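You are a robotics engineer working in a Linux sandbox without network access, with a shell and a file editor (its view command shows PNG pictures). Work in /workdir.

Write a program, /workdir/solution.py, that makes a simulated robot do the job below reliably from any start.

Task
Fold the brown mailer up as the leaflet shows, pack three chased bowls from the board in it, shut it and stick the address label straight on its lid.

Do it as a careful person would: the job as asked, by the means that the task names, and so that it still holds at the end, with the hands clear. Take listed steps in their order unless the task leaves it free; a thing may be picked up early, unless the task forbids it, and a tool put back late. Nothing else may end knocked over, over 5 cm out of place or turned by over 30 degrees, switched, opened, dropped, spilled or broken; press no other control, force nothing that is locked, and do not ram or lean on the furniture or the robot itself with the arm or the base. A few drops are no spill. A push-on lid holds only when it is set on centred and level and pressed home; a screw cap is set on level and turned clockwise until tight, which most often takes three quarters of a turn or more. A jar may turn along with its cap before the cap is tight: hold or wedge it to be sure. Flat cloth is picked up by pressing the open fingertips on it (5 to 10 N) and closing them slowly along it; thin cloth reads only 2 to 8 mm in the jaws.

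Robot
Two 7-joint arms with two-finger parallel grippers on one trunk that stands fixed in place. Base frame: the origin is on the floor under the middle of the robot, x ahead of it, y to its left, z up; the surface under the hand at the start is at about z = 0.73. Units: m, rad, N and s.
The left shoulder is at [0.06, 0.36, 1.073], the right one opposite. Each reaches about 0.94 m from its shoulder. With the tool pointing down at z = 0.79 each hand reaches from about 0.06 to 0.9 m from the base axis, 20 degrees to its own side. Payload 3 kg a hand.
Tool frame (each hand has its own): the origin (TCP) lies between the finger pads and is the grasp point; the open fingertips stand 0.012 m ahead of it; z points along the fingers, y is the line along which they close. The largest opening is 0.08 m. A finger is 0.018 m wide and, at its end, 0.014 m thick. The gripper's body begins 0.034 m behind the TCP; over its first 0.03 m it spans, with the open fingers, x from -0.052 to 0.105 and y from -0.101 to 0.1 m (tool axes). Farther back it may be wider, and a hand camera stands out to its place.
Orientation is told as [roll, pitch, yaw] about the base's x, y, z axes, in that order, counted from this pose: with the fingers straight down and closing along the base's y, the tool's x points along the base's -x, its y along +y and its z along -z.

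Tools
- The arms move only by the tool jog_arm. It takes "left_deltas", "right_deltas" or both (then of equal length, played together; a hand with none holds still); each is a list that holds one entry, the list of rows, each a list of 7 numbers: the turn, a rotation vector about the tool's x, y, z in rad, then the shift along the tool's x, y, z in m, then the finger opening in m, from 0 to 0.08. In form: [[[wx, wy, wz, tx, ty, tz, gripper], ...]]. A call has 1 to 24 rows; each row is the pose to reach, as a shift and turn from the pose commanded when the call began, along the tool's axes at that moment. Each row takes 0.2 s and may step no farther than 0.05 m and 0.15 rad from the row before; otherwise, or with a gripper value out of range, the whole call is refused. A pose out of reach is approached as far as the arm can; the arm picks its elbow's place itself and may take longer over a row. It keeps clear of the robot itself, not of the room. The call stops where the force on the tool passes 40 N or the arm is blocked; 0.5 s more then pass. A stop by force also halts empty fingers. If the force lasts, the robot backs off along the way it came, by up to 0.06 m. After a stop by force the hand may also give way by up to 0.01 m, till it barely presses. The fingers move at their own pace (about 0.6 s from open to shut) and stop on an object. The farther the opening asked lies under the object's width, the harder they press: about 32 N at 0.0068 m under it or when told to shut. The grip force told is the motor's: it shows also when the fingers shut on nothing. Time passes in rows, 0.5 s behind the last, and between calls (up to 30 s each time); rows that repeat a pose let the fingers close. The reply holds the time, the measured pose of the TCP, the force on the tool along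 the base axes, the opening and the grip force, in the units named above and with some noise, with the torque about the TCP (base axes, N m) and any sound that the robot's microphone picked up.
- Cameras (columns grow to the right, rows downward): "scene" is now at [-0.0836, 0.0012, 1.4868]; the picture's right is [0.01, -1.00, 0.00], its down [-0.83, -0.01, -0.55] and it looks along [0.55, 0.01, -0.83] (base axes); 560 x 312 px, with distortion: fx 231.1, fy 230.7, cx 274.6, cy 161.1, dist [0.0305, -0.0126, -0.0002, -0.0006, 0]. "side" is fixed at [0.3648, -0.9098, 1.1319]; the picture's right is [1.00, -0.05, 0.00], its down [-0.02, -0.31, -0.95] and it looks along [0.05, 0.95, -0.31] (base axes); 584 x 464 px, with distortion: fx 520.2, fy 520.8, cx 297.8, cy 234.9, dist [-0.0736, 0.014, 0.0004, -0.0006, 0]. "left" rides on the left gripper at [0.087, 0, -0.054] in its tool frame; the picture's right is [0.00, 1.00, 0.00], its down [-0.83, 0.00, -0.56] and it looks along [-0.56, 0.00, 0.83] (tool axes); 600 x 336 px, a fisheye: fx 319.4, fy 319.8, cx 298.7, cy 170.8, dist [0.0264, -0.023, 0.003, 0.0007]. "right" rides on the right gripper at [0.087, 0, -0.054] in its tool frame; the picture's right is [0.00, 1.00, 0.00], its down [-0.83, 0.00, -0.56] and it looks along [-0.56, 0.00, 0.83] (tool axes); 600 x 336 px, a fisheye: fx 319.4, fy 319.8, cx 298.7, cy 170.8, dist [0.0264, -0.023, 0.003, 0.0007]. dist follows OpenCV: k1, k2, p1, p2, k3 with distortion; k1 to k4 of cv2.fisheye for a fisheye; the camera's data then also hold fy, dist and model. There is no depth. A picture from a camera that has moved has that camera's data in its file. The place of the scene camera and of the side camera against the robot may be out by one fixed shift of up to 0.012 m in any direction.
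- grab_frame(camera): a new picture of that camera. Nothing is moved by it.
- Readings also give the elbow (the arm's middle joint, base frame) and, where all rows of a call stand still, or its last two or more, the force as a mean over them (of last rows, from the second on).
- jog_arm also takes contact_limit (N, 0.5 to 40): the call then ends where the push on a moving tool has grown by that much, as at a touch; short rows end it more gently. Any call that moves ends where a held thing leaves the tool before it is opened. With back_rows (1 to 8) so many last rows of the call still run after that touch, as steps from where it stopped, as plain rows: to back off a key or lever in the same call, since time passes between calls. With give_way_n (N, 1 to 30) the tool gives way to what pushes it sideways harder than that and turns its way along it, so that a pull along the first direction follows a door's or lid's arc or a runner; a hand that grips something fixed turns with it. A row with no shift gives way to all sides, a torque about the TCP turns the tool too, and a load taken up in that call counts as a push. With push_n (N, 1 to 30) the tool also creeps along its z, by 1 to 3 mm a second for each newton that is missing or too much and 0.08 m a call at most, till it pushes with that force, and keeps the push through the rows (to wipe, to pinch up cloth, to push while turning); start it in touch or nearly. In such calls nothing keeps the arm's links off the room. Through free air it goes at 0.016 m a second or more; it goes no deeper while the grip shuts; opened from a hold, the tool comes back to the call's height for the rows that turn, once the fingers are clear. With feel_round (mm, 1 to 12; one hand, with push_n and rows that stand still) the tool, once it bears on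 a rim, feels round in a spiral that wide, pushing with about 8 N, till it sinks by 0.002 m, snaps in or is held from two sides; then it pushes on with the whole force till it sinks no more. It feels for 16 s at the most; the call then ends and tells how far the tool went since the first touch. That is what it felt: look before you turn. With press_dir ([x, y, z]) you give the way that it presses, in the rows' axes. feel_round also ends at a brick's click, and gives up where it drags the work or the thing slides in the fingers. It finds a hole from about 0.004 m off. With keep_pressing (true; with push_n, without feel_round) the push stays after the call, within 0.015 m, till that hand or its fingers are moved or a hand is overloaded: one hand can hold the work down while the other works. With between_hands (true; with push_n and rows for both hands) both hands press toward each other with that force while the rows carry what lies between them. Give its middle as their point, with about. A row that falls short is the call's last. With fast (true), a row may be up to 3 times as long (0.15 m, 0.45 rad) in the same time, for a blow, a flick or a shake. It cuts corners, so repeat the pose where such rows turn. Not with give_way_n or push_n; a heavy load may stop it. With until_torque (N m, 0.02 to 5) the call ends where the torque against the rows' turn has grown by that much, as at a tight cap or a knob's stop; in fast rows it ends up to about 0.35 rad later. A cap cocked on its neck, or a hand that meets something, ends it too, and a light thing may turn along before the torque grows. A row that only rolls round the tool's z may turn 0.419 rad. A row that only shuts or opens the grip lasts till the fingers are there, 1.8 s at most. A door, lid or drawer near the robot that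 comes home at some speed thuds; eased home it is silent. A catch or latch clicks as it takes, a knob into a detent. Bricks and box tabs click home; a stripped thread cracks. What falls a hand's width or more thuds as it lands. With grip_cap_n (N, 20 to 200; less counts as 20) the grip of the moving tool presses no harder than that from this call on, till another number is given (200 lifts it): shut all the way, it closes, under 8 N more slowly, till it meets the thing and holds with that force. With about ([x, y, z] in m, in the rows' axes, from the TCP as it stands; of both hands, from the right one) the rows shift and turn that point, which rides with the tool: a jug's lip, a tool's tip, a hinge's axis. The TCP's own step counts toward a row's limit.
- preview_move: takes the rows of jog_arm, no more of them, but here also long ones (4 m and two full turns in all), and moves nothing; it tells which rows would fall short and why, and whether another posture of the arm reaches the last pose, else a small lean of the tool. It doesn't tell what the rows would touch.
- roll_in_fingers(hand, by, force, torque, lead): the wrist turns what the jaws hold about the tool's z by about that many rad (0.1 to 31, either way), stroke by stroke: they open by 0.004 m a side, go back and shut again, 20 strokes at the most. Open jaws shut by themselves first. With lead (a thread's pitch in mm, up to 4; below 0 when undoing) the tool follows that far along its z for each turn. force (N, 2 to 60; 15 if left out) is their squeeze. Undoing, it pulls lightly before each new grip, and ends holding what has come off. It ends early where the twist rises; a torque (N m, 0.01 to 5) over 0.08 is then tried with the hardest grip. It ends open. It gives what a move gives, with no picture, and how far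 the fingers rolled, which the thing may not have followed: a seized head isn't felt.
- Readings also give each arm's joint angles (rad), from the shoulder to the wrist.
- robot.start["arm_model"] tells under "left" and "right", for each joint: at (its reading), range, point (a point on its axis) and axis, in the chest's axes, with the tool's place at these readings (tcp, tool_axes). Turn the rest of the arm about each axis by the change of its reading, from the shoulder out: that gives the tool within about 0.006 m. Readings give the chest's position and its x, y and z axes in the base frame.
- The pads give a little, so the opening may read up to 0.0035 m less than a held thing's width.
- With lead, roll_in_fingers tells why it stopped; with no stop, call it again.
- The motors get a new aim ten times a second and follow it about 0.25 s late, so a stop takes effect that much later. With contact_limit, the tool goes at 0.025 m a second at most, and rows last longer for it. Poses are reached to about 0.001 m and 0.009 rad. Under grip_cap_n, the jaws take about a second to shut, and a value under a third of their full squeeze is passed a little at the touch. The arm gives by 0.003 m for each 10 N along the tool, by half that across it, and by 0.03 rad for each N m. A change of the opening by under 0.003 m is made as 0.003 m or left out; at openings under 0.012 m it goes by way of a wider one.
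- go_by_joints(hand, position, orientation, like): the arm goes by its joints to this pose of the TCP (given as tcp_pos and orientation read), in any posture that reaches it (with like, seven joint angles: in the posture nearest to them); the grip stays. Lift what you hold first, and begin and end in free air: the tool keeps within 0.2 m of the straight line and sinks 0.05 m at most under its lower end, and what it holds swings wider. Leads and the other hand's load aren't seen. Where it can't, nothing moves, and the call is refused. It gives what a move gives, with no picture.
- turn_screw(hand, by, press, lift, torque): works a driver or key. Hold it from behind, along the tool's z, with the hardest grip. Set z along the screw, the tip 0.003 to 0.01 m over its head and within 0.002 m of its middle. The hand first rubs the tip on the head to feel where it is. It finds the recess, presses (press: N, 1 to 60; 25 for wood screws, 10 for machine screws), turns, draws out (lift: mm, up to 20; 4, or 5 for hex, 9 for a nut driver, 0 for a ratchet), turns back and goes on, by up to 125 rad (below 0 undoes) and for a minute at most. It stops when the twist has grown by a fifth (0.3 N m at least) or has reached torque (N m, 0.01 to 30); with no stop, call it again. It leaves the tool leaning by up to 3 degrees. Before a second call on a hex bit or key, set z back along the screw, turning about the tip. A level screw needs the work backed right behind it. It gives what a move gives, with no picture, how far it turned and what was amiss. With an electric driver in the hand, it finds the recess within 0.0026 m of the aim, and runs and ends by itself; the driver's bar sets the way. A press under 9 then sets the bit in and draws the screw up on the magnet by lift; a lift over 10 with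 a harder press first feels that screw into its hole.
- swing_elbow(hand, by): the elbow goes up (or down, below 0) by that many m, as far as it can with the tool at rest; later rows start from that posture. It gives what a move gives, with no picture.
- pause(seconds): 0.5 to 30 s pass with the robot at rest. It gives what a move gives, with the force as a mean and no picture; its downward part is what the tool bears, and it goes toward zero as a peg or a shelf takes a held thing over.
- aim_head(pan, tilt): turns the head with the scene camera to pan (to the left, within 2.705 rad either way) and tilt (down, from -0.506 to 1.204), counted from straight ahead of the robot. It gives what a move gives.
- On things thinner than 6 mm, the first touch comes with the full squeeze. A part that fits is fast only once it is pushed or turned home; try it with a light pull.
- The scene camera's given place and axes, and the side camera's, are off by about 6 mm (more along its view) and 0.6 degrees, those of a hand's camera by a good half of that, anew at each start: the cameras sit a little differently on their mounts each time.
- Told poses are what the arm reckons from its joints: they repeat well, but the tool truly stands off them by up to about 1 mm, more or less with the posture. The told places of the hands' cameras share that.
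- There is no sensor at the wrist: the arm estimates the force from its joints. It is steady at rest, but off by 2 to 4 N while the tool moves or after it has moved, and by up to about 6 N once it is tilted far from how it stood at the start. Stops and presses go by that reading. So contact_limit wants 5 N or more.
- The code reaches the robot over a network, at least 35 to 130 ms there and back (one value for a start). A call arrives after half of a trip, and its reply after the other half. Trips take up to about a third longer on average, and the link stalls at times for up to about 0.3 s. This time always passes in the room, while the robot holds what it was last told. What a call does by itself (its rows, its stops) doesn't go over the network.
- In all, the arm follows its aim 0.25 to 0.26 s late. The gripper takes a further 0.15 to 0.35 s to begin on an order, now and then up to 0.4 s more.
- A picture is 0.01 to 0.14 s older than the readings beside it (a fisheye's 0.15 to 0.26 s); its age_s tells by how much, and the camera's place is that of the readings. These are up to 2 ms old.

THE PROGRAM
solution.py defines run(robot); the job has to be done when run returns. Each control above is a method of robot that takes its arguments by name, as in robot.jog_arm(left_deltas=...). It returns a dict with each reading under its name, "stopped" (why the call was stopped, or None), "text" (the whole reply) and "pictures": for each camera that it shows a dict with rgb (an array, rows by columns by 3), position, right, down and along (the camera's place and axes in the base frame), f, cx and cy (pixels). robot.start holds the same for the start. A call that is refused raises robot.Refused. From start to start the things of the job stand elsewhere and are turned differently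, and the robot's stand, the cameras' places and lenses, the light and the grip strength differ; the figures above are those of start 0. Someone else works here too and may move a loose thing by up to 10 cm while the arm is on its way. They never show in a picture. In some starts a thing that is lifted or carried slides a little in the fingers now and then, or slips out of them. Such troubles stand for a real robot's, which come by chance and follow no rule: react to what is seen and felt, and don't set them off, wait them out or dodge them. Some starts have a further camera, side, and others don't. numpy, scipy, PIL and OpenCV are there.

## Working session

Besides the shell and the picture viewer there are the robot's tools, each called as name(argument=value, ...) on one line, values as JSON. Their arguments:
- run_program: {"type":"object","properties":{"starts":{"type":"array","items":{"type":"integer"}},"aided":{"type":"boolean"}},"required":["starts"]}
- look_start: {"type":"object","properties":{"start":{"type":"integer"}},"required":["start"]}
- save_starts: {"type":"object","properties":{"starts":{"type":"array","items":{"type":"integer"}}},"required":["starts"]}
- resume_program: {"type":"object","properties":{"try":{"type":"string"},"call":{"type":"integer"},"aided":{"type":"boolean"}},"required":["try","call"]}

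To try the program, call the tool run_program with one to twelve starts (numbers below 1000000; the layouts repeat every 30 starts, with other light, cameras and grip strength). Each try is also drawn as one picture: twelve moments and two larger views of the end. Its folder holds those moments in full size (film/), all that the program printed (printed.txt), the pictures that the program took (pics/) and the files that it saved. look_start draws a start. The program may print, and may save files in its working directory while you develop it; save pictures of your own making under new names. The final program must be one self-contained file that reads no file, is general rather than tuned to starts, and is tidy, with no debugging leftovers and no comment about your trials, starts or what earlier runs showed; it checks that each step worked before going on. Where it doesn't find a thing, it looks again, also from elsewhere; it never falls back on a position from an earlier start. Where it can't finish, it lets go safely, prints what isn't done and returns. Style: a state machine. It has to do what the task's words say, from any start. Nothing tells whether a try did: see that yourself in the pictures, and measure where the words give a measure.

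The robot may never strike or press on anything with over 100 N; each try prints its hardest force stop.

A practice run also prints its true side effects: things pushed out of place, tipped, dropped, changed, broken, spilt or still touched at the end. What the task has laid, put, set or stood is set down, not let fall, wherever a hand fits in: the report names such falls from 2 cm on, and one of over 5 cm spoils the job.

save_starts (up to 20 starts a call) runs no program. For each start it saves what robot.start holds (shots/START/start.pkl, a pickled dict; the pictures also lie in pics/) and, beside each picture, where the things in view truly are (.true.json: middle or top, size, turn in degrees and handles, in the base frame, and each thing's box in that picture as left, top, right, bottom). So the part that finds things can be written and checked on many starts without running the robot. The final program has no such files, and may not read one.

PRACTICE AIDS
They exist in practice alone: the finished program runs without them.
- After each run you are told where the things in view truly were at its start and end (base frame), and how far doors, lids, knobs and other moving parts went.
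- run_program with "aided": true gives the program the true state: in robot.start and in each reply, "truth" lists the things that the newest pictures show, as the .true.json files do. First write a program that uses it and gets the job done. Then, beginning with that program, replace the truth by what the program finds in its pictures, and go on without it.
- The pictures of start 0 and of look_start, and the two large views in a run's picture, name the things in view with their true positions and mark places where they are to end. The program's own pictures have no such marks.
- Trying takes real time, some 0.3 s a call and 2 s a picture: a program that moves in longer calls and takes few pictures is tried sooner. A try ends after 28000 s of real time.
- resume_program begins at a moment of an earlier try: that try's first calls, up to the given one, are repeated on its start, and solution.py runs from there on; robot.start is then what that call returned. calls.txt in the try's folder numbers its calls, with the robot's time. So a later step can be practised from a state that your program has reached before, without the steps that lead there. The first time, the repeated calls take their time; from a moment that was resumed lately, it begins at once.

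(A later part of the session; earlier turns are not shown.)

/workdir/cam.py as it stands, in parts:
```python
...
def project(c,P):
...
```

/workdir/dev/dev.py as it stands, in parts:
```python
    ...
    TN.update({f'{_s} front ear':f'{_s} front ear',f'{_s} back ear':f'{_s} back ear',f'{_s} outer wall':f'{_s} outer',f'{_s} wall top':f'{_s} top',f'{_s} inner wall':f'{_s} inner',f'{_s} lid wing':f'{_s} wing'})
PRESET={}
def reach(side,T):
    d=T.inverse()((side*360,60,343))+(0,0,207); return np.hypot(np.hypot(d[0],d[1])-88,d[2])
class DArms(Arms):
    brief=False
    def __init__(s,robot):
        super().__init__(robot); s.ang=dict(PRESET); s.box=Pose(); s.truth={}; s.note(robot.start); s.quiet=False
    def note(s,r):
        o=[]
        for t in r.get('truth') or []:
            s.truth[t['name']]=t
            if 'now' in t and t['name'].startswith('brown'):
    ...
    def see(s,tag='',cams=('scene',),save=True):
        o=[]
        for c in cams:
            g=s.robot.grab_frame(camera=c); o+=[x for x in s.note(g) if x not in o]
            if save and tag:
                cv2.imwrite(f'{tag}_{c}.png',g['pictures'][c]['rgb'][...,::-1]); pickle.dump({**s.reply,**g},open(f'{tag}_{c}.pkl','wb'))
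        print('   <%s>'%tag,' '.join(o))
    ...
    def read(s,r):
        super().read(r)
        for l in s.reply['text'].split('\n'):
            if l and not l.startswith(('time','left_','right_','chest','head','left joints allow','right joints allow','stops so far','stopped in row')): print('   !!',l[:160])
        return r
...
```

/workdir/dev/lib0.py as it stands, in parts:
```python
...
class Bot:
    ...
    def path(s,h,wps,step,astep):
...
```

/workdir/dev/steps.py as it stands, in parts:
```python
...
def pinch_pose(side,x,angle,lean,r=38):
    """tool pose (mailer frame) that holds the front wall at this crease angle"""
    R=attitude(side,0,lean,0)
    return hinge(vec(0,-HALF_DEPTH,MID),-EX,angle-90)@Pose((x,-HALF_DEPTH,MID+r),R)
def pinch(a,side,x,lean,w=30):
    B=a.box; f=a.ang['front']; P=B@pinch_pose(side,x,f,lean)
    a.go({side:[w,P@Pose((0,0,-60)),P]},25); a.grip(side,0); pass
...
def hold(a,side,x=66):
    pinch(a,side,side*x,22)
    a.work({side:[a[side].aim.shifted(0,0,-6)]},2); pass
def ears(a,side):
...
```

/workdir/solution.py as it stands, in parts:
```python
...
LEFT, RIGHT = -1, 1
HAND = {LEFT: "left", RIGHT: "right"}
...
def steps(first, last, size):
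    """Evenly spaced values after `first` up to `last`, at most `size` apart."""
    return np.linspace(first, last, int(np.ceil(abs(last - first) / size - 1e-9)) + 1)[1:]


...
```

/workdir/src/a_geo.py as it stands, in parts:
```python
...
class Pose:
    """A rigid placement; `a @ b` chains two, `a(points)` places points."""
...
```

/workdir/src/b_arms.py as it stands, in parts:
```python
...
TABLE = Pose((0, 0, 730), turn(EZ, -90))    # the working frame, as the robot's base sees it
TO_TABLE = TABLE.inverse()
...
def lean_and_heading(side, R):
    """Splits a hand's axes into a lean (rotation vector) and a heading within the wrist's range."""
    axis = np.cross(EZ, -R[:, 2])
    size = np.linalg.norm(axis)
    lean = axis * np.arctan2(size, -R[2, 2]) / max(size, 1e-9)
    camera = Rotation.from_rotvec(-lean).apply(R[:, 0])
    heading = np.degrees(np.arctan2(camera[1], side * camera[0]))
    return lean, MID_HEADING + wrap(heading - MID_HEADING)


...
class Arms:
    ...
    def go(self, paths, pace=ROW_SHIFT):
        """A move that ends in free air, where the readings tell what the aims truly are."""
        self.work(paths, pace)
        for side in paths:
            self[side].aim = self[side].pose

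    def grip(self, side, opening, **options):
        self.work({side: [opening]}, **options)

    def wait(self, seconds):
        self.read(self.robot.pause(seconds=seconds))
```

run_program(starts=[49], aided=true)

```text
start 49: the program crashed; ended at 135 s after 55 calls; force stops 0; side effects: parcel front is still touched; parcel left back ear is still touched; picture: runs/042_start49/film.png
truly, at the start (base frame, m): brown mailer middle [0.546, 0.001, 0.731], turned -90.0 degrees; chased bowl middle [0.619, 0.35, 0.751], turned -71.0 degrees; brown mailer inside top [0.55, 0.001, 0.733], turned -90.0 degrees; chased bowl middle [0.529, 0.318, 0.751], turned -71.0 degrees; chased bowl middle [0.709, 0.381, 0.751], turned -71.0 degrees; address label middle [0.528, -0.323, 0.805], turned -92.0 degrees; brown mailer right front ear middle [0.462, -0.125, 0.731], turned to -0.0 degrees (shut 90.0, open 0.0); brown mailer front wall middle [0.461, 0.001, 0.731], turned to 0.0 degrees (shut 90.0, open 0.0); brown mailer right outer wall middle [0.546, -0.129, 0.731], turned to -0.0 degrees (shut 90.0, open 0.0); brown mailer left inner wall middle [0.546, 0.19, 0.731], turned to 0.0 degrees (shut 90.0, open 0.0); brown mailer right wall top middle [0.546, -0.159, 0.731], turned to 0.0 degrees (shut 90.0, open 0.0); brown mailer left front ear middle [0.462, 0.127, 0.731], turned to -0.0 degrees (shut 90.0, open 0.0); brown mailer right inner wall middle [0.546, -0.188, 0.731], turned to 0.0 degrees (shut 90.0, open 0.0); brown mailer left wall top middle [0.546, 0.161, 0.731], turned to 0.0 degrees (shut 90.0, open 0.0); board middle [0.619, 0.35, 0.735], turned -71.0 degrees; brown mailer right back ear middle [0.631, -0.125, 0.731], turned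 to 0.0 degrees (shut 90.0, open 0.0)
truly, at the end (base frame, m): brown mailer middle [0.511, 0.002, 0.732], turned -89.0 degrees; chased bowl middle [0.619, 0.35, 0.751], turned -71.0 degrees; brown mailer inside top [0.515, 0.002, 0.733], turned -89.0 degrees; chased bowl middle [0.529, 0.318, 0.751], turned -71.0 degrees; chased bowl middle [0.709, 0.381, 0.751], turned -71.0 degrees; address label middle [0.528, -0.323, 0.805], turned -92.0 degrees; brown mailer right front ear middle [0.44, -0.12, 0.757], turned to -36.2 degrees (shut 90.0, open 0.0); brown mailer left back ear middle [0.547, 0.094, 0.759], turned to 108.9 degrees (shut 90.0, open 0.0); brown mailer front wall middle [0.454, 0.001, 0.758], turned to 92.9 degrees (shut 90.0, open 0.0); brown mailer right outer wall middle [0.513, -0.128, 0.732], turned to 0.0 degrees (shut 90.0, open 0.0); brown mailer left outer wall middle [0.51, 0.132, 0.732], turned to 0.0 degrees (shut 90.0, open 0.0); brown mailer back wall middle [0.573, 0.003, 0.758], turned to 83.8 degrees (shut 90.0, open 0.0); brown mailer left front ear middle [0.438, 0.123, 0.757], turned to -33.4 degrees (shut 90.0, open 0.0); brown mailer right wall top middle [0.513, -0.158, 0.732], turned to 0.1 degrees (shut 90.0, open 0.0); brown mailer left lid wing middle [0.58, 0.114, 0.843], turned to 0.0 degrees (shut 90.0, open 0.0); brown mailer lid middle [0.581, 0.003, 0.841], turned to 1.2 degrees (shut 90.0, open 0.0)
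truly, parts that move: brown mailer right front ear turns from 90 (shut) to 0 (open) degrees: -0 at the start, -65.7 to -0 on the way, -36.2 at the end; brown mailer front wall turns from 90 (shut) to 0 (open) degrees: 0 at the start, 0 to 156.9 on the way, 92.9 at the end; brown mailer right outer wall turns from 90 (shut) to 0 (open) degrees: -0 at the start, -0 to 0.7 on the way, 0 at the end; brown mailer left inner wall turns from 90 (shut) to 0 (open) degrees: 0 at the start, 0 to 0.2 on the way, 0.1 at the end; brown mailer right wall top turns from 90 (shut) to 0 (open) degrees: 0 at the start, 0 to 0.1 on the way, 0.1 at the end; brown mailer left front ear turns from 90 (shut) to 0 (open) degrees: -0 at the start, -60.9 to -0 on the way, -33.4 at the end; brown mailer right inner wall turns from 90 (shut) to 0 (open) degrees: 0 at the start, 0 to 0.1 on the way, 0.1 at the end; brown mailer left wall top turns from 90 (shut) to 0 (open) degrees: 0 at the start, -0.1 to 0 on the way, -0.1 at the end
   <> M=-2,505,2,y0,t0
   <> M=-3,510,1,y-1,t0 FW=157 LFE=-61 RFE=-66
   <front> M=-2,509,2,y-1,t0 FW=93 LFE=-34 RFE=-36
   <w2> M=-1,508,2,y-1,t0 LFE=-34 FW=92 BW=22 RLW=1 RBE=0
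   <b1r> M=-3,512,1,y2,t0 FW=92 RLW=-1 LFE=-34 BW=48 TF=1 LID=1 RFE=-36
   <b> M=-3,511,1,y1,t0 TF=1 LBE=-13 LFE=-33 LID=2 RLW=-1
   <> M=-3,511,1,y1,t0 TF=1 LBE=-13 LFE=-33 RLW=-1 LID=2
Traceback (most recent call last):
  File "solution.py", line 643, in run
    hold(a,RIGHT,80); ears(a,LEFT); raise_side(a,LEFT); a.ang['back']=81; hold_lid(a,RIGHT); roll(a,LEFT)
                      ~~~~^^^^^^^^
  File "solution.py", line 503, in ears
    stroke('back',BE,-23,136,66,[(50,-5,120),(18,0,50)],[(20,-10,70)])
    ~~~~~~^^^^^^^^^^^^^^^^^^^^^^^^^^^^^^^^^^^^^^^^^^^^^^^^^^^^^^^^^^^^
  File "solution.py", line 500, in stroke
    a.work({side:way(steps(t0,t1,10))},10); a.wait(3);
    ~~~~~~^^^^^^^^^^^^^^^^^^^^^^^^^^^^^^^^
  File "solution.py", line 278, in work
    raise Failed(f"a move was stopped: {trouble}")
<run_path>.Failed: a move was stopped: stopped in row 19 (left hand): the arm was blocked (arm near the other arm); the commanded pose is now the measured one
```

View /workdir/runs/042_start49/film.png

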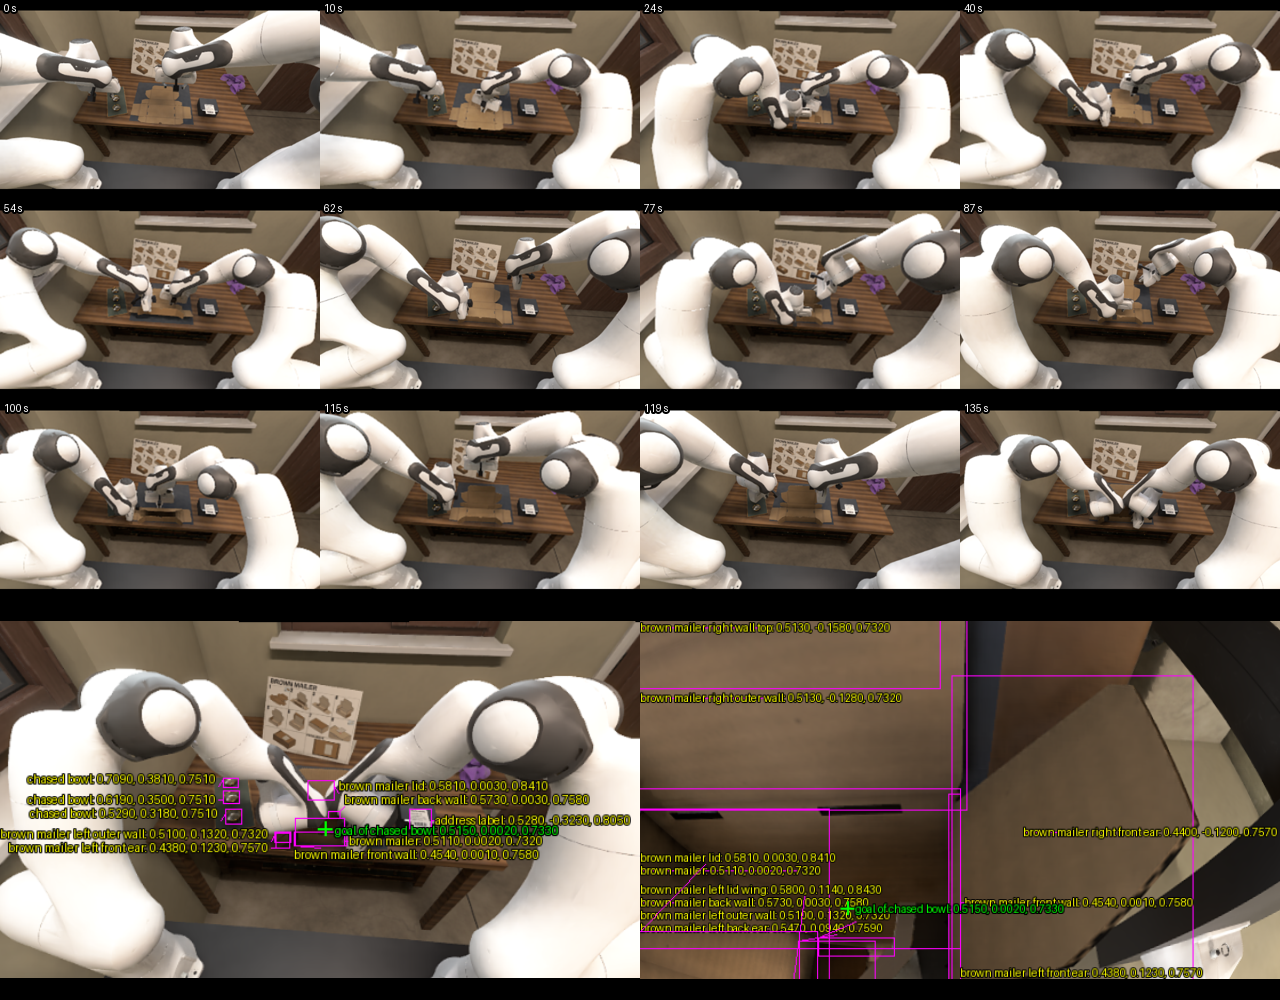

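```bash
cd /workdir; python3 - <<'E'
import pickle,numpy as np,glob
np.set_printoptions(precision=2,suppress=True,linewidth=200)
for r in ('038_start19','042_start49'):
    for t in ('front_left','w2_scene','b1r_scene','b_scene'):
        d=pickle.load(open(f'runs/{r}/{t}.pkl','rb'))
        print(r,t,*[f"{h[0]} q={np.array(d[h+'_joint angles'])} e={np.array(d[h+'_elbow'])}" for h in ('left','right')])
s=pickle.load(open('shots/19/start.pkl','rb'))
m=s['arm_model']['left']; print(type(m)); print(m if not isinstance(m,dict) else {k:v for k,v in m.items()})
E
```

```text
038_start19 front_left l q=[ 1.94  0.51 -1.14  2.68 -0.53 -0.19  1.48] e=[0.06 0.16 1.33] r q=[-0.15  0.77  0.75  1.85 -0.08  1.01 -2.13] e=[ 0.33 -0.34  1.26]
038_start19 w2_scene l q=[-0.57  0.49  0.99  2.52 -0.5   0.32 -0.76] e=[0.26 0.41 1.33] r q=[-0.09  0.27  0.39  2.1  -0.15  0.8  -1.17] e=[ 0.22 -0.34  1.36]
038_start19 b1r_scene l q=[ 0.43  0.39  0.2   2.32 -0.45  0.35  1.01] e=[0.23 0.26 1.33] r q=[-0.    0.7   0.25  1.66  0.89  0.84  1.14] e=[ 0.32 -0.34  1.26]
038_start19 b_scene l q=[-0.36  0.26  0.66  2.48 -0.34  0.48 -0.97] e=[0.21 0.36 1.36] r q=[ 0.47  0.48  0.13  1.6  -0.07  1.07  0.6 ] e=[ 0.25 -0.25  1.32]
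042_start49 front_left l q=[ 1.92  0.5  -1.14  2.67 -0.59 -0.19  1.53] e=[0.07 0.16 1.33] r q=[-0.14  0.75  0.73  1.85 -0.06  1.   -2.14] e=[ 0.32 -0.34  1.26]
042_start49 w2_scene l q=[-0.57  0.5   0.99  2.51 -0.49  0.33 -0.77] e=[0.26 0.4  1.33] r q=[-0.07  0.27  0.36  2.09 -0.13  0.8  -1.18] e=[ 0.22 -0.34  1.36]
042_start49 b1r_scene l q=[ 0.41  0.4   0.22  2.32 -0.48  0.35  1.03] e=[0.23 0.27 1.33] r q=[0.01 0.69 0.23 1.66 0.9  0.84 1.14] e=[ 0.32 -0.34  1.26]
042_start49 b_scene l q=[-0.37  0.26  0.67  2.48 -0.34  0.48 -0.95] e=[0.21 0.36 1.36] r q=[ 0.48  0.49  0.12  1.58 -0.06  1.08  0.58] e=[ 0.25 -0.25  1.31]
<class 'dict'>
{'at': [0.02688, -0.34715, 0.01658, 2.47313, 0.0089, 1.01823, 0.03944], 'range': [[-2.86234, 2.86234], [-1.72788, 1.72788], [-2.86234, 2.86234], [0.10472, 3.03687], [-2.86234, 2.86234], [-0.57596, 3.12414], [-3.64774, 2.07694]], 'point': [[0.06, 0.36, 0.0], [0.06, 0.36, 0.0], [-0.0475, 0.3629, 0.2971], [0.03, 0.3594, 0.3252], [0.3995, 0.3444, 0.1929], [0.3995, 0.3444, 0.1929], [0.4872, 0.3409, 0.0857]], 'axis': [[0.0, 0.0, -1.0], [0.027, 0.9996, 0.0], [0.3402, -0.0092, -0.9403], [0.0426, 0.9991, 0.0057], [-0.8492, 0.0332, 0.527], [0.0379, 0.9993, -0.0019], [0.0026, 0.0018, 1.0]], 'slides': [False, False, False, False, False, False, False], 'tcp': [0.4869, 0.3407, -0.0143], 'tool_axes': [[-1.0, -0.0015, 0.0026], [-0.0015, 1.0, -0.0018], [-0.0026, -0.0018, -1.0]]}
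```

```bash
cd /workdir; python3 - <<'E'
s=open('dev/dev.py').read()
s=s.replace("        super().read(r)\n","        super().read(r); LOG.append({k:v for k,v in r.items() if k not in ('pictures','truth')}); pickle.dump(LOG,open('log.pkl','wb'))\n").replace("PRESET={}\n","PRESET={}; LOG=[]\n")
open('dev/dev.py','w').write(s)
E
cat > dev/e16.py <<'E'
def run(robot):
    a=DArms(robot); a.wait(0.5); a.see('blk',('scene',))
    for h in ('left','right'): print(robot.start[h+'_joint angles'],robot.start[h+'_elbow'])
    r=robot.preview_move(left_deltas=[[[0,0,0,0,0.004*k,0,0.06] for k in range(1,8)]]); print(r['text'])
    r=robot.preview_move(left_deltas=[[[0,0,0,0,-0.004*k,0,0.06] for k in range(1,8)]]); print(r['text']); print(list(r))
    for by in (-0.03,0.06):
        r=robot.swing_elbow(hand='right',by=by); print(r['text'][:150].replace('\n',' '), r['right_joint angles'],r['right_elbow'])
E
dev/mk steps.py e16.py
```

```text
(no output)
```

resume_program(try="042_start49", call=55)

```text
start 49: the program ran to its end; ended at 139 s after 6 calls; force stops 0; side effects: parcel front is still touched; parcel left back ear is still touched; picture: runs/043_start49/film.png
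truly, at the start (base frame, m): brown mailer middle [0.546, 0.001, 0.731], turned -90.0 degrees; chased bowl middle [0.619, 0.35, 0.751], turned -71.0 degrees; brown mailer inside top [0.55, 0.001, 0.733], turned -90.0 degrees; chased bowl middle [0.529, 0.318, 0.751], turned -71.0 degrees; chased bowl middle [0.709, 0.381, 0.751], turned -71.0 degrees; address label middle [0.528, -0.323, 0.805], turned -92.0 degrees; brown mailer right front ear middle [0.462, -0.125, 0.731], turned to -0.0 degrees (shut 90.0, open 0.0); brown mailer front wall middle [0.461, 0.001, 0.731], turned to 0.0 degrees (shut 90.0, open 0.0); brown mailer right outer wall middle [0.546, -0.129, 0.731], turned to -0.0 degrees (shut 90.0, open 0.0); brown mailer left inner wall middle [0.546, 0.19, 0.731], turned to 0.0 degrees (shut 90.0, open 0.0); brown mailer right wall top middle [0.546, -0.159, 0.731], turned to 0.0 degrees (shut 90.0, open 0.0); brown mailer left front ear middle [0.462, 0.127, 0.731], turned to -0.0 degrees (shut 90.0, open 0.0); brown mailer right inner wall middle [0.546, -0.188, 0.731], turned to 0.0 degrees (shut 90.0, open 0.0); brown mailer left wall top middle [0.546, 0.161, 0.731], turned to 0.0 degrees (shut 90.0, open 0.0); board middle [0.619, 0.35, 0.735], turned -71.0 degrees; brown mailer right back ear middle [0.631, -0.125, 0.731], turned to 0.0 degrees (shut 90.0, open 0.0)
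truly, at the end (base frame, m): brown mailer middle [0.511, 0.002, 0.732], turned -89.0 degrees; chased bowl middle [0.619, 0.35, 0.751], turned -71.0 degrees; brown mailer inside top [0.515, 0.002, 0.733], turned -89.0 degrees; chased bowl middle [0.529, 0.318, 0.751], turned -71.0 degrees; chased bowl middle [0.709, 0.381, 0.751], turned -71.0 degrees; address label middle [0.528, -0.323, 0.805], turned -92.0 degrees; brown mailer right front ear middle [0.44, -0.12, 0.757], turned to -36.2 degrees (shut 90.0, open 0.0); brown mailer left back ear middle [0.549, 0.094, 0.76], turned to 108.1 degrees (shut 90.0, open 0.0); brown mailer front wall middle [0.454, 0.001, 0.758], turned to 92.7 degrees (shut 90.0, open 0.0); brown mailer left outer wall middle [0.51, 0.132, 0.732], turned to 0.1 degrees (shut 90.0, open 0.0); brown mailer right outer wall middle [0.513, -0.128, 0.732], turned to 0.2 degrees (shut 90.0, open 0.0); brown mailer back wall middle [0.574, 0.002, 0.758], turned to 82.1 degrees (shut 90.0, open 0.0); brown mailer left front ear middle [0.438, 0.123, 0.757], turned to -33.4 degrees (shut 90.0, open 0.0); brown mailer right wall top middle [0.513, -0.158, 0.732], turned to 0.1 degrees (shut 90.0, open 0.0); brown mailer left lid wing middle [0.584, 0.114, 0.843], turned to 0.0 degrees (shut 90.0, open 0.0); brown mailer lid middle [0.585, 0.003, 0.841], turned to 1.1 degrees (shut 90.0, open 0.0)
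truly, parts that move: brown mailer right front ear turns from 90 (shut) to 0 (open) degrees: -0 at the start, -65.7 to -0 on the way, -36.2 at the end; brown mailer front wall turns from 90 (shut) to 0 (open) degrees: 0 at the start, 0 to 156.9 on the way, 92.7 at the end; brown mailer right outer wall turns from 90 (shut) to 0 (open) degrees: -0 at the start, -0 to 0.7 on the way, 0.2 at the end; brown mailer left inner wall turns from 90 (shut) to 0 (open) degrees: 0 at the start, 0 to 0.2 on the way, 0.1 at the end; brown mailer right wall top turns from 90 (shut) to 0 (open) degrees: 0 at the start, 0 to 0.1 on the way, 0.1 at the end; brown mailer left front ear turns from 90 (shut) to 0 (open) degrees: -0 at the start, -60.9 to -0 on the way, -33.4 at the end; brown mailer right inner wall turns from 90 (shut) to 0 (open) degrees: 0 at the start, 0 to 0.1 on the way, 0.1 at the end; brown mailer left wall top turns from 90 (shut) to 0 (open) degrees: 0 at the start, -0.1 to 0 on the way, -0.1 at the end
   <blk> 
[0.201, 0.581, 0.442, 2.363, 0.613, -0.148, -0.175] [0.2841, 0.2789, 1.2961]
[0.218, 0.483, 0.401, 2.41, 0.944, 0.201, -1.932] [0.262, -0.2819, 1.3179]
every row is in reach
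every row is in reach
['stopped', 'text', 'every row is in reach', 'pictures']
time: 137.8 left_tcp_pos: [0.5151, 0.062, 0.7792] left_orientation: [-0.302, -0.251, -0.045] left_contact_force: [-0.8, 0.2, -0.4] left_wrist_torque:  [-0.248, 0.621, 0.691, 2.489, -0.127, 0.072, -1.117] [0.3009, -0.367, 1.293]
time: 139.3 left_tcp_pos: [0.5152, 0.0619, 0.7792] left_orientation: [-0.302, -0.251, -0.045] left_contact_force: [-0.1, -0.3, -0.4] left_wrist_torque [-0.051, 0.545, 0.616, 2.461, 0.541, 0.103, -1.634] [0.2831, -0.3229, 1.3091]
```

```bash
cd /workdir; cat > dev/kin.py <<'E'
import pickle,numpy as np,sys
sys.path.insert(0,'/workdir')
from scipy.spatial.transform import Rotation as Rot
S=pickle.load(open('/workdir/shots/19/start.pkl','rb'))
def fk(h,q,S=S):
    m=S['arm_model'][h]; R=np.eye(3); t=np.array(S['chest position'],float); P=[];A=[]
    for p,a,q0,qq in zip(m['point'],m['axis'],m['at'],q):
        p=np.array(p);a=np.array(a)/np.linalg.norm(a); P.append(R@p+t); A.append(R@a)
        r=Rot.from_rotvec(a*(qq-q0)).as_matrix(); t=t+R@(p-r@p); R=R@r
    return np.array(P),np.array(A),R@np.array(m['tcp'])+t,R@np.array(m['tool_axes']).T
def caps(h,q):
    P,A,tcp,R=fk(h,q); W=P[5]; f=-A[4] if A[4]@(W-P[3])<0 else A[4]; n=A[5]*(-1 if h=='left' else 1); z=R[:,2]
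    c7=tcp-0.207*z
    return {'fork':(W+.085*n,W+.085*n-.13*f,.043),'fore':(W-.26*f,W-.17*f+.03*n,.055),'l6':(W-.01*n,W+.04*n,.048),'l6b':(W,c7,.045),'l7':(c7-.04*z,c7+.09*z,.045),'elbow':(P[3]-.06*A[3],P[3]+.06*A[3],.06)}
def segd(a,b,c,d):
    s=np.linspace(0,1,12)[:,None]; p=a+s*(b-a); u=d-c; t=np.clip((p-c)@u/(u@u),0,1)[:,None]; return np.linalg.norm(p-c-t*u,axis=1).min()
def gap(ql,qr):
    L,R=caps('left',ql),caps('right',qr)
    return min((round(1000*(segd(a,b,c,d)-r-s)),i,j) for i,(a,b,r) in L.items() for j,(c,d,s) in R.items())
if __name__=='__main__':
    import cv2,cam
    d=pickle.load(open(sys.argv[1],'rb')); pic=d['pictures']['scene']; im=cv2.resize(pic['rgb'][...,::-1],None,fx=2.4,fy=2.4,interpolation=cv2.INTER_CUBIC)
    for h in ('left','right'):
        print(h,fk(h,d[h+'_joint angles'])[2],d[h+'_tcp_pos'])
        for k,(a,b,r) in caps(h,d[h+'_joint angles']).items():
            for p in (a,b):
                u=np.array(cam.project(pic,p[None]))[0].ravel()[:2]*2.4; dep=(p-np.array(pic['position']))@np.array(pic['along'])
                cv2.circle(im,tuple(int(x) for x in u),int(r/dep*pic['f']*2.4),(0,0,255) if k=='fork' else (0,200,0),1)
    print(gap(d['left_joint angles'],d['right_joint angles'])); cv2.imwrite('/workdir/v/a.png',im[50:560,150:1200])
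E
sed -n 1,25p cam.py; python3 dev/kin.py runs/043_start49/blk_scene.pkl
```

```text
import numpy as np, cv2
def project(c,P):
    P=np.asarray(P,float)-c['position']
    X=P@c['right'];Y=P@c['down'];Z=P@c['along']
    d=c['dist']
    if c['model']=='fisheye':
        r=np.hypot(X,Y)+1e-12; th=np.arctan2(r,Z); t2=th*th
        td=th*(1+t2*(d[0]+t2*(d[1]+t2*(d[2]+t2*d[3]))))
        x=X/r*td;y=Y/r*td
    else:
        x=X/Z;y=Y/Z;r2=x*x+y*y
        k=1+r2*(d[0]+r2*(d[1]+r2*d[4]))
        x,y=x*k+2*d[2]*x*y+d[3]*(r2+2*x*x), y*k+d[2]*(r2+2*y*y)+2*d[3]*x*y
    return np.stack([c['f']*x+c['cx'],c['fy']*y+c['cy']],-1)
def ortho(c,o,ex,ey,xr,yr,res):
    xs=np.arange(xr[0],xr[1],res); ys=np.arange(yr[1],yr[0],-res)
    P=np.asarray(o)+xs[None,:,None]*np.asarray(ex)+ys[:,None,None]*np.asarray(ey)
    uv=project(c,P).astype(np.float32)
    return cv2.remap(c['rgb'],uv[...,0],uv[...,1],cv2.INTER_CUBIC)
def grid(im,xr,yr,res,step=10,major=50):
    im=im[...,::-1].copy()
    for x in range(int(np.ceil(xr[0]*1000/step))*step,int(xr[1]*1000),step):
        u=int(round((x/1000-xr[0])/res)); cv2.line(im,(u,0),(u,im.shape[0] if x%major==0 else 10),(255,255,0),1)
        if x%(2*step)==0: cv2.putText(im,str(x),(u-14,24),0,0.4,(0,255,255),1)
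    for y in range(int(np.ceil(yr[0]*1000/step))*step,int(yr[1]*1000),step):
left [0.51479507 0.06165686 0.77905595] [0.5153, 0.062, 0.7793]
right [ 0.45535538 -0.07926219  0.76994792] [0.4551, -0.0791, 0.7698]
(9, 'fork', 'fork')
```

View /workdir/v/a.png

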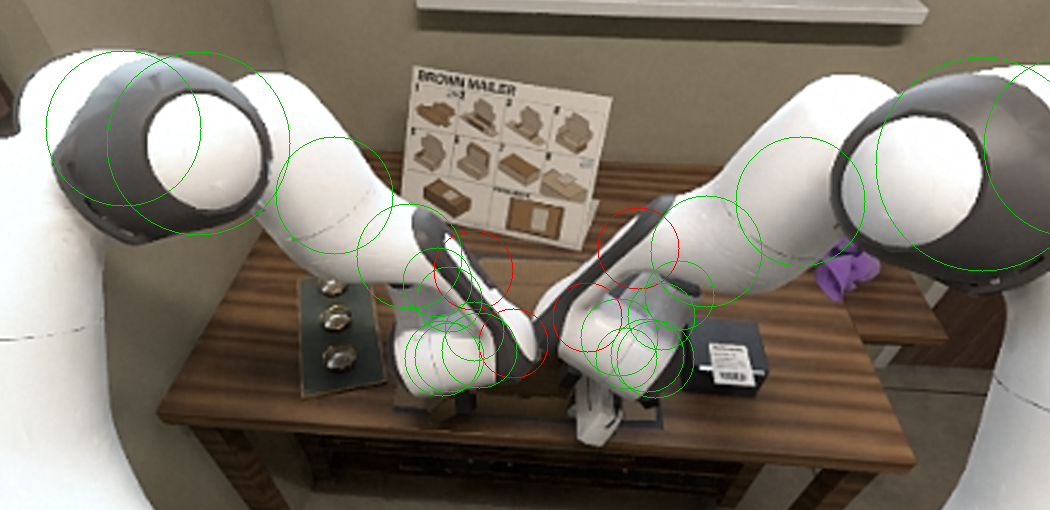

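```bash
cd /workdir; cat > dev/k2.py <<'E'
from kin import *
exec(open('/workdir/src/a_geo.py').read()); exec(open('/workdir/src/b_arms.py').read())
np.set_printoptions(precision=2,suppress=True,linewidth=200)
def jac(h,q):
    P,A,t,R=fk(h,q); return np.vstack([np.cross(A,t-P).T,A.T*0.3]),t,R
def ik(h,q,T):
    B=TABLE@T; q=np.array(q,float)
    for _ in range(60):
        J,t,R=jac(h,q); e=np.r_[B.p/1000-t,0.3*Rot.from_matrix(B.R@R.T).as_rotvec()]
        if np.linalg.norm(e)<1e-5: break
        d=J.T@np.linalg.solve(J@J.T+1e-5*np.eye(6),e); q+=d*min(1,0.2/np.abs(d).max())
    return q
def pose(h,q):
    _,_,t,R=fk(h,q); return TO_TABLE@Pose(t*1000,R)
def null(h,q):
    return np.linalg.svd(jac(h,q)[0])[2][-1]
def family(h,q,n=40,st=0.1):
    T=pose(h,q); out=[np.array(q)]
    for sg in (1,-1):
        x=np.array(q); v=null(h,x)*sg
        for _ in range(n):
            w=null(h,x); v=w*np.sign(w@v); x=ik(h,x+st*v,T); out=out+[x] if sg>0 else [x]+out
    return out
if __name__=='__main__':
    ql=[0.201, 0.581, 0.442, 2.363, 0.613, -0.148, -0.175]; qr=[0.218, 0.483, 0.401, 2.41, 0.944, 0.201, -1.932]
    for q in family('right',qr,30)[::5]: print('R',q,fk('right',q)[0][3],gap(ql,q))
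    for q in family('left',ql,30)[::5]: print('L',q,fk('left',q)[0][3],gap(q,qr))
E
cd dev; python3 k2.py
```

```text
R [ 1.85  1.19 -1.23  2.36  1.86  1.29 -2.13] [ 0.05 -0.05  1.17] (-16, 'fork', 'fork')
R [ 1.69  0.89 -1.07  2.35  1.7   1.01 -2.19] [ 0.1  -0.08  1.24] (-3, 'fork', 'fork')
R [ 1.46  0.66 -0.83  2.34  1.56  0.76 -2.2 ] [ 0.15 -0.13  1.29] (13, 'fork', 'fork')
R [ 1.16  0.53 -0.52  2.35  1.43  0.57 -2.19] [ 0.19 -0.17  1.31] (15, 'fork', 'fork')
R [ 0.84  0.46 -0.2   2.36  1.31  0.43 -2.14] [ 0.21 -0.21  1.32] (13, 'fork', 'fork')
R [ 0.52  0.45  0.12  2.38  1.16  0.31 -2.07] [ 0.24 -0.25  1.32] (10, 'fork', 'fork')
R [ 0.22  0.48  0.4   2.41  0.94  0.2  -1.93] [ 0.26 -0.28  1.32] (10, 'fork', 'fork')
R [-0.01  0.53  0.59  2.45  0.63  0.12 -1.71] [ 0.28 -0.32  1.31] (18, 'fork', 'fork')
R [-0.15  0.58  0.67  2.48  0.26  0.08 -1.42] [ 0.29 -0.34  1.3 ] (42, 'fork', 'fork')
R [-0.25  0.62  0.69  2.49 -0.12  0.07 -1.13] [ 0.3  -0.37  1.29] (74, 'fork', 'fork')
R [-0.35  0.68  0.72  2.47 -0.51  0.1  -0.83] [ 0.31 -0.39  1.28] (108, 'fork', 'fork')
R [-0.47  0.77  0.79  2.42 -0.88  0.18 -0.55] [ 0.32 -0.43  1.26] (111, 'fork', 'l7')
R [-0.64  0.93  0.92  2.37 -1.2   0.34 -0.35] [ 0.33 -0.48  1.22] (111, 'fork', 'l7')
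L [ 1.6   0.85 -0.93  2.23  1.81  0.64 -0.79] [0.12 0.09 1.24] (-20, 'fork', 'fork')
L [ 1.33  0.67 -0.65  2.22  1.71  0.41 -0.84] [0.17 0.13 1.28] (-11, 'fork', 'fork')
L [ 1.02  0.57 -0.32  2.21  1.61  0.24 -0.87] [0.21 0.17 1.3 ] (-7, 'fork', 'fork')
L [ 0.7   0.55  0.01  2.21  1.51  0.09 -0.87] [0.24 0.21 1.3 ] (-7, 'fork', 'fork')
L [ 0.4   0.57  0.31  2.24  1.32 -0.05 -0.77] [0.27 0.24 1.3 ] (-13, 'fork', 'fork')
L [ 0.25  0.58  0.44  2.3   0.98 -0.12 -0.5 ] [0.28 0.27 1.3 ] (-15, 'fork', 'fork')
L [ 0.2   0.58  0.44  2.36  0.61 -0.15 -0.17] [0.28 0.28 1.3 ] (10, 'fork', 'fork')
L [ 0.19  0.57  0.39  2.4   0.24 -0.16  0.15] [0.29 0.28 1.3 ] (47, 'fork', 'fork')
L [ 0.19  0.57  0.31  2.4  -0.13 -0.16  0.48] [0.29 0.29 1.3 ] (86, 'fork', 'fork')
L [ 0.2   0.58  0.24  2.38 -0.5  -0.15  0.8 ] [0.29 0.29 1.29] (102, 'l7', 'fork')
L [ 0.18  0.59  0.21  2.32 -0.87 -0.13  1.13] [0.3  0.3  1.29] (102, 'l7', 'fork')
L [ 0.08  0.62  0.28  2.25 -1.23 -0.08  1.44] [0.31 0.32 1.28] (102, 'l7', 'fork')
L [-0.17  0.7   0.52  2.21 -1.49  0.06  1.59] [0.32 0.36 1.27] (102, 'l7', 'fork')
```

```bash
cd /workdir; python3 - <<'E'
s=open('dev/kin.py').read()
k=s[s.index("def fk("):s.index("if __name__")].replace("S=S):","S=None):\n    S=S or START[0]").replace("Rot.","Rotation.")
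d=open('dev/dev.py').read()
d=d.replace("class DArms(Arms):","START=[None]\n"+k+"class DArms(Arms):").replace("super().__init__(robot);","START[0]=robot.start; super().__init__(robot);")
d=d.replace("pickle.dump(LOG,open('log.pkl','wb'))\n","pickle.dump(LOG,open('log.pkl','wb'))\n        g=gap(r['left_joint angles'],r['right_joint angles'])\n        if g[0]<40: print('   gap',g,f\"t={r['time']:.0f}\",r['left_joint angles'][4],r['right_joint angles'][4])\n")
open('dev/dev.py','w').write(d)
s=open('src/b_arms.py').read()
s=s.replace('''    def grip(self''','''    def spread(self, side):
        """Puts the elbow outward, which turns the wrist's fork away from the other arm."""
        hand = self[side]
        pose = TABLE @ hand.aim
        orientation = Rotation.from_matrix(pose.R @ np.diag([-1.0, 1, -1])).as_euler("xyz")
        joints = self.reply[f"{hand.name}_joint angles"]
        like = [-0.4, 0.7, 0.75, joints[3], -0.6, joints[5], joints[6] + 0.8 * (joints[4] + 0.6)]
        self.read(self.robot.go_by_joints(hand=hand.name, position=list(map(float, pose.p / 1000)),
                                          orientation=list(map(float, orientation)), like=like))
        hand.aim = hand.pose

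    def grip(self''')
open('src/b_arms.py','w').write(s)
s=open('dev/steps.py').read()
s=s.replace("    pinch(a,side,side*x,22)\n","    q=lambda: print('   q',a.reply[HAND[side]+'_joint angles'])\n    a.go({side:[30,(a.box@pinch_pose(side,side*x,a.ang['front'],22))@Pose((0,-30*side,-150))]}); q(); a.spread(side); q()\n    pinch(a,side,side*x,22); q()\n")
open('dev/steps.py','w').write(s)
E
dev/mk steps.py e15.py; python3 -c "
exec(open('solution.py').read())
for side in (LEFT,RIGHT): print((pinch_pose(side,side*72,90,22)@Pose((0,-30*side,-150))).p)"
```

```text
[-128.2  -29.   178.6]
[128.2 -29.  178.6]
```

```bash
cd /workdir; sed -i 's/@Pose((0,-30\*side,-150))/@Pose((0,30*side,-150))/' dev/steps.py; dev/mk steps.py e15.py
```

```text
(no output)
```

run_program(starts=[49], aided=true)

```text
start 49: the program crashed; ended at 22 s after 9 calls; force stops 1, the hardest at 40 N; side effects: parcel is still touched; parcel front is still touched; picture: runs/044_start49/film.png
truly, at the start (base frame, m): brown mailer middle [0.546, 0.001, 0.731], turned -90.0 degrees; chased bowl middle [0.619, 0.35, 0.751], turned -71.0 degrees; brown mailer inside top [0.55, 0.001, 0.733], turned -90.0 degrees; chased bowl middle [0.529, 0.318, 0.751], turned -71.0 degrees; chased bowl middle [0.709, 0.381, 0.751], turned -71.0 degrees; address label middle [0.528, -0.323, 0.805], turned -92.0 degrees; brown mailer right front ear middle [0.462, -0.125, 0.731], turned to -0.0 degrees (shut 90.0, open 0.0); brown mailer front wall middle [0.461, 0.001, 0.731], turned to 0.0 degrees (shut 90.0, open 0.0); brown mailer right outer wall middle [0.546, -0.129, 0.731], turned to -0.0 degrees (shut 90.0, open 0.0); brown mailer left inner wall middle [0.546, 0.19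, 0.731], turned to 0.0 degrees (shut 90.0, open 0.0); brown mailer right wall top middle [0.546, -0.159, 0.731], turned to 0.0 degrees (shut 90.0, open 0.0); brown mailer left front ear middle [0.462, 0.127, 0.731], turned to -0.0 degrees (shut 90.0, open 0.0); brown mailer right inner wall middle [0.546, -0.188, 0.731], turned to 0.0 degrees (shut 90.0, open 0.0); brown mailer left wall top middle [0.546, 0.161, 0.731], turned to 0.0 degrees (shut 90.0, open 0.0); board middle [0.619, 0.35, 0.735], turned -71.0 degrees; brown mailer right back ear middle [0.631, -0.125, 0.731], turned to 0.0 degrees (shut 90.0, open 0.0)
truly, at the end (base frame, m): brown mailer middle [0.512, 0.002, 0.731], turned -91.0 degrees; chased bowl middle [0.619, 0.35, 0.751], turned -71.0 degrees; brown mailer inside top [0.516, 0.002, 0.733], turned -91.0 degrees; chased bowl middle [0.529, 0.318, 0.751], turned -71.0 degrees; chased bowl middle [0.709, 0.381, 0.751], turned -71.0 degrees; address label middle [0.528, -0.323, 0.805], turned -92.0 degrees; brown mailer front wall middle [0.47, 0.003, 0.751], turned to 130.8 degrees (shut 90.0, open 0.0); brown mailer back wall middle [0.598, 0.001, 0.732], turned to 0.0 degrees (shut 90.0, open 0.0); brown mailer left front ear middle [0.471, 0.129, 0.751], turned to -1.2 degrees (shut 90.0, open 0.0); brown mailer right outer wall middle [0.509, -0.128, 0.732], turned to 0.2 degrees (shut 90.0, open 0.0); brown mailer left outer wall middle [0.514, 0.132, 0.732], turned to 0.2 degrees (shut 90.0, open 0.0); brown mailer right back ear middle [0.594, -0.125, 0.732], turned to 0.1 degrees (shut 90.0, open 0.0); brown mailer right front ear middle [0.467, -0.123, 0.751], turned to -1.2 degrees (shut 90.0, open 0.0); brown mailer left wall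 top middle [0.515, 0.162, 0.732], turned to 0.0 degrees (shut 90.0, open 0.0); brown mailer right wall top middle [0.509, -0.158, 0.732], turned to -0.0 degrees (shut 90.0, open 0.0); brown mailer lid middle [0.681, -0.001, 0.732], turned to -0.0 degrees (shut 90.0, open 0.0)
truly, parts that move: brown mailer right front ear turns from 90 (shut) to 0 (open) degrees: -0 at the start, -1.2 to -0 on the way, -1.2 at the end; brown mailer front wall turns from 90 (shut) to 0 (open) degrees: 0 at the start, 0 to 131 on the way, 130.8 at the end; brown mailer right outer wall turns from 90 (shut) to 0 (open) degrees: -0 at the start, -0 to 0.2 on the way, 0.2 at the end; brown mailer left inner wall turns from 90 (shut) to 0 (open) degrees: 0 at the start, 0 to 0 on the way, 0 at the end; brown mailer right wall top turns from 90 (shut) to 0 (open) degrees: 0 at the start, 0 to 0 on the way, -0 at the end; brown mailer left front ear turns from 90 (shut) to 0 (open) degrees: -0 at the start, -1.2 to -0 on the way, -1.2 at the end; brown mailer right inner wall turns from 90 (shut) to 0 (open) degrees: 0 at the start, 0 to 0 on the way, 0 at the end; brown mailer left wall top turns from 90 (shut) to 0 (open) degrees: 0 at the start, 0 to 0 on the way, 0 at the end
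   <> M=-2,504,2,y0,t0
Traceback (most recent call last):
  File "solution.py", line 673, in run
    drag(a,-48); front(a,165); planw(a); back1(a); back2(a); a.ang['back']=86
                 ~~~~~^^^^^^^
  File "solution.py", line 451, in front
    a.work({LEFT:[at(t) for t in steps(-12,140,8)]})
    ~~~~~~^^^^^^^^^^^^^^^^^^^^^^^^^^^^^^^^^^^^^^^^^^
  File "solution.py", line 278, in work
    raise Failed(f"a move was stopped: {trouble}")
<run_path>.Failed: a move was stopped: stopped in row 19 (right hand): the force on the tool passed its limit at 40 N (the readings are from after the stop); the commanded pose is now the measured one
```

```bash
cd /workdir; cat > dev/lg.py <<'E'
import sys; sys.path.insert(0,'/workdir/dev')
from kin import *
np.set_printoptions(precision=2,suppress=True,linewidth=220)
L=pickle.load(open(f'/workdir/runs/{sys.argv[1]}/log.pkl','rb')); a,b=float(sys.argv[2]),float(sys.argv[3])
for r in L:
    if a<=r['time']<=b:
        print(f"{r['time']:.0f}",*[f"{h[0]} {np.array(r[h+'_tcp_pos'])*1000//1} F{np.round(r[h+'_contact_force'])} q{np.array(r[h+'_joint angles'])}" for h in ('left','right')],gap(r['left_joint angles'],r['right_joint angles']))
E
python3 dev/lg.py 044_start49 7 30; python3 -c "
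import pickle;print(pickle.load(open('runs/044_start49/log.pkl','rb'))[-1]['text'][-500:])"; ls runs/044_start49/film
```

```text
7 l [429. 299. 971.] F[ 1. -0.  0.] q[ 0.06 -0.38  0.11  2.75  0.06  0.77  0.12] r [541.   2. 745.] F[ 3. -1. 10.] q[ 0.48  0.72  0.15  1.97 -0.21  0.46 -0.78] (208, 'fork', 'fork')
8 l [429. 299. 971.] F[1. 0. 0.] q[ 0.06 -0.38  0.11  2.75  0.06  0.77  0.12] r [537.   1. 771.] F[-1.  0.  1.] q[ 0.49  0.65  0.14  2.   -0.17  0.5  -0.81] (199, 'fork', 'fork')
11 l [429. 299. 971.] F[ 1.  0. -0.] q[ 0.06 -0.38  0.11  2.75  0.06  0.77  0.12] r [529. -15. 756.] F[-1. -0. -0.] q[-0.07  0.91  0.64  1.8  -0.12  0.9  -2.16] (274, 'l7', 'fork')
12 l [429. 299. 972.] F[ 1. -0. -1.] q[ 0.06 -0.38  0.11  2.75  0.06  0.77  0.12] r [530. -16. 747.] F[-8. -5. 21.] q[-0.06  0.93  0.63  1.8  -0.13  0.88 -2.16] (276, 'l7', 'fork')
17 l [387.  30. 728.] F[-8.  2. -1.] q[ 1.48  0.76 -0.74  2.46 -0.91 -0.31  1.87] r [532. -16. 747.] F[-2. -3. 24.] q[-0.06  0.93  0.63  1.79 -0.13  0.88 -2.16] (138, 'l6b', 'fork')
22 l [466.  30. 772.] F[0. 0. 3.] q[ 0.99  0.54 -0.37  2.38 -0.72 -0.04  1.42] r [534. -15. 748.] F[0. 4. 2.] q[-0.06  0.93  0.63  1.79 -0.13  0.87 -2.16] (55, 'l7', 'fork')
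0.93, 0.632, 1.791, -0.131, 0.874, -2.159]
right_elbow: [0.3559, -0.3281, 1.208]
left joints allow a turn about the tool's z of: [5.585, -2.269]
chest position: [0.0003, 0.0004, 1.0729]
chest axes: [[1.0, 0.0001, -0.0002], [-0.0001, 1.0, -0.0002], [0.0002, 0.0002, 1.0]]
head pan, tilt: [0.073, 0.833]
stops so far: 1, the hardest at 40 N
stopped in row 19 (right hand): the force on the tool passed its limit at 40 N (the readings are from after the stop); the commanded pose is now the measured one
00_0s.png
01_0s.png
02_6s.png
03_6s.png
04_6s.png
05_11s.png
06_11s.png
07_17s.png
08_17s.png
09_17s.png
10_22s.png
11_22s.png
```

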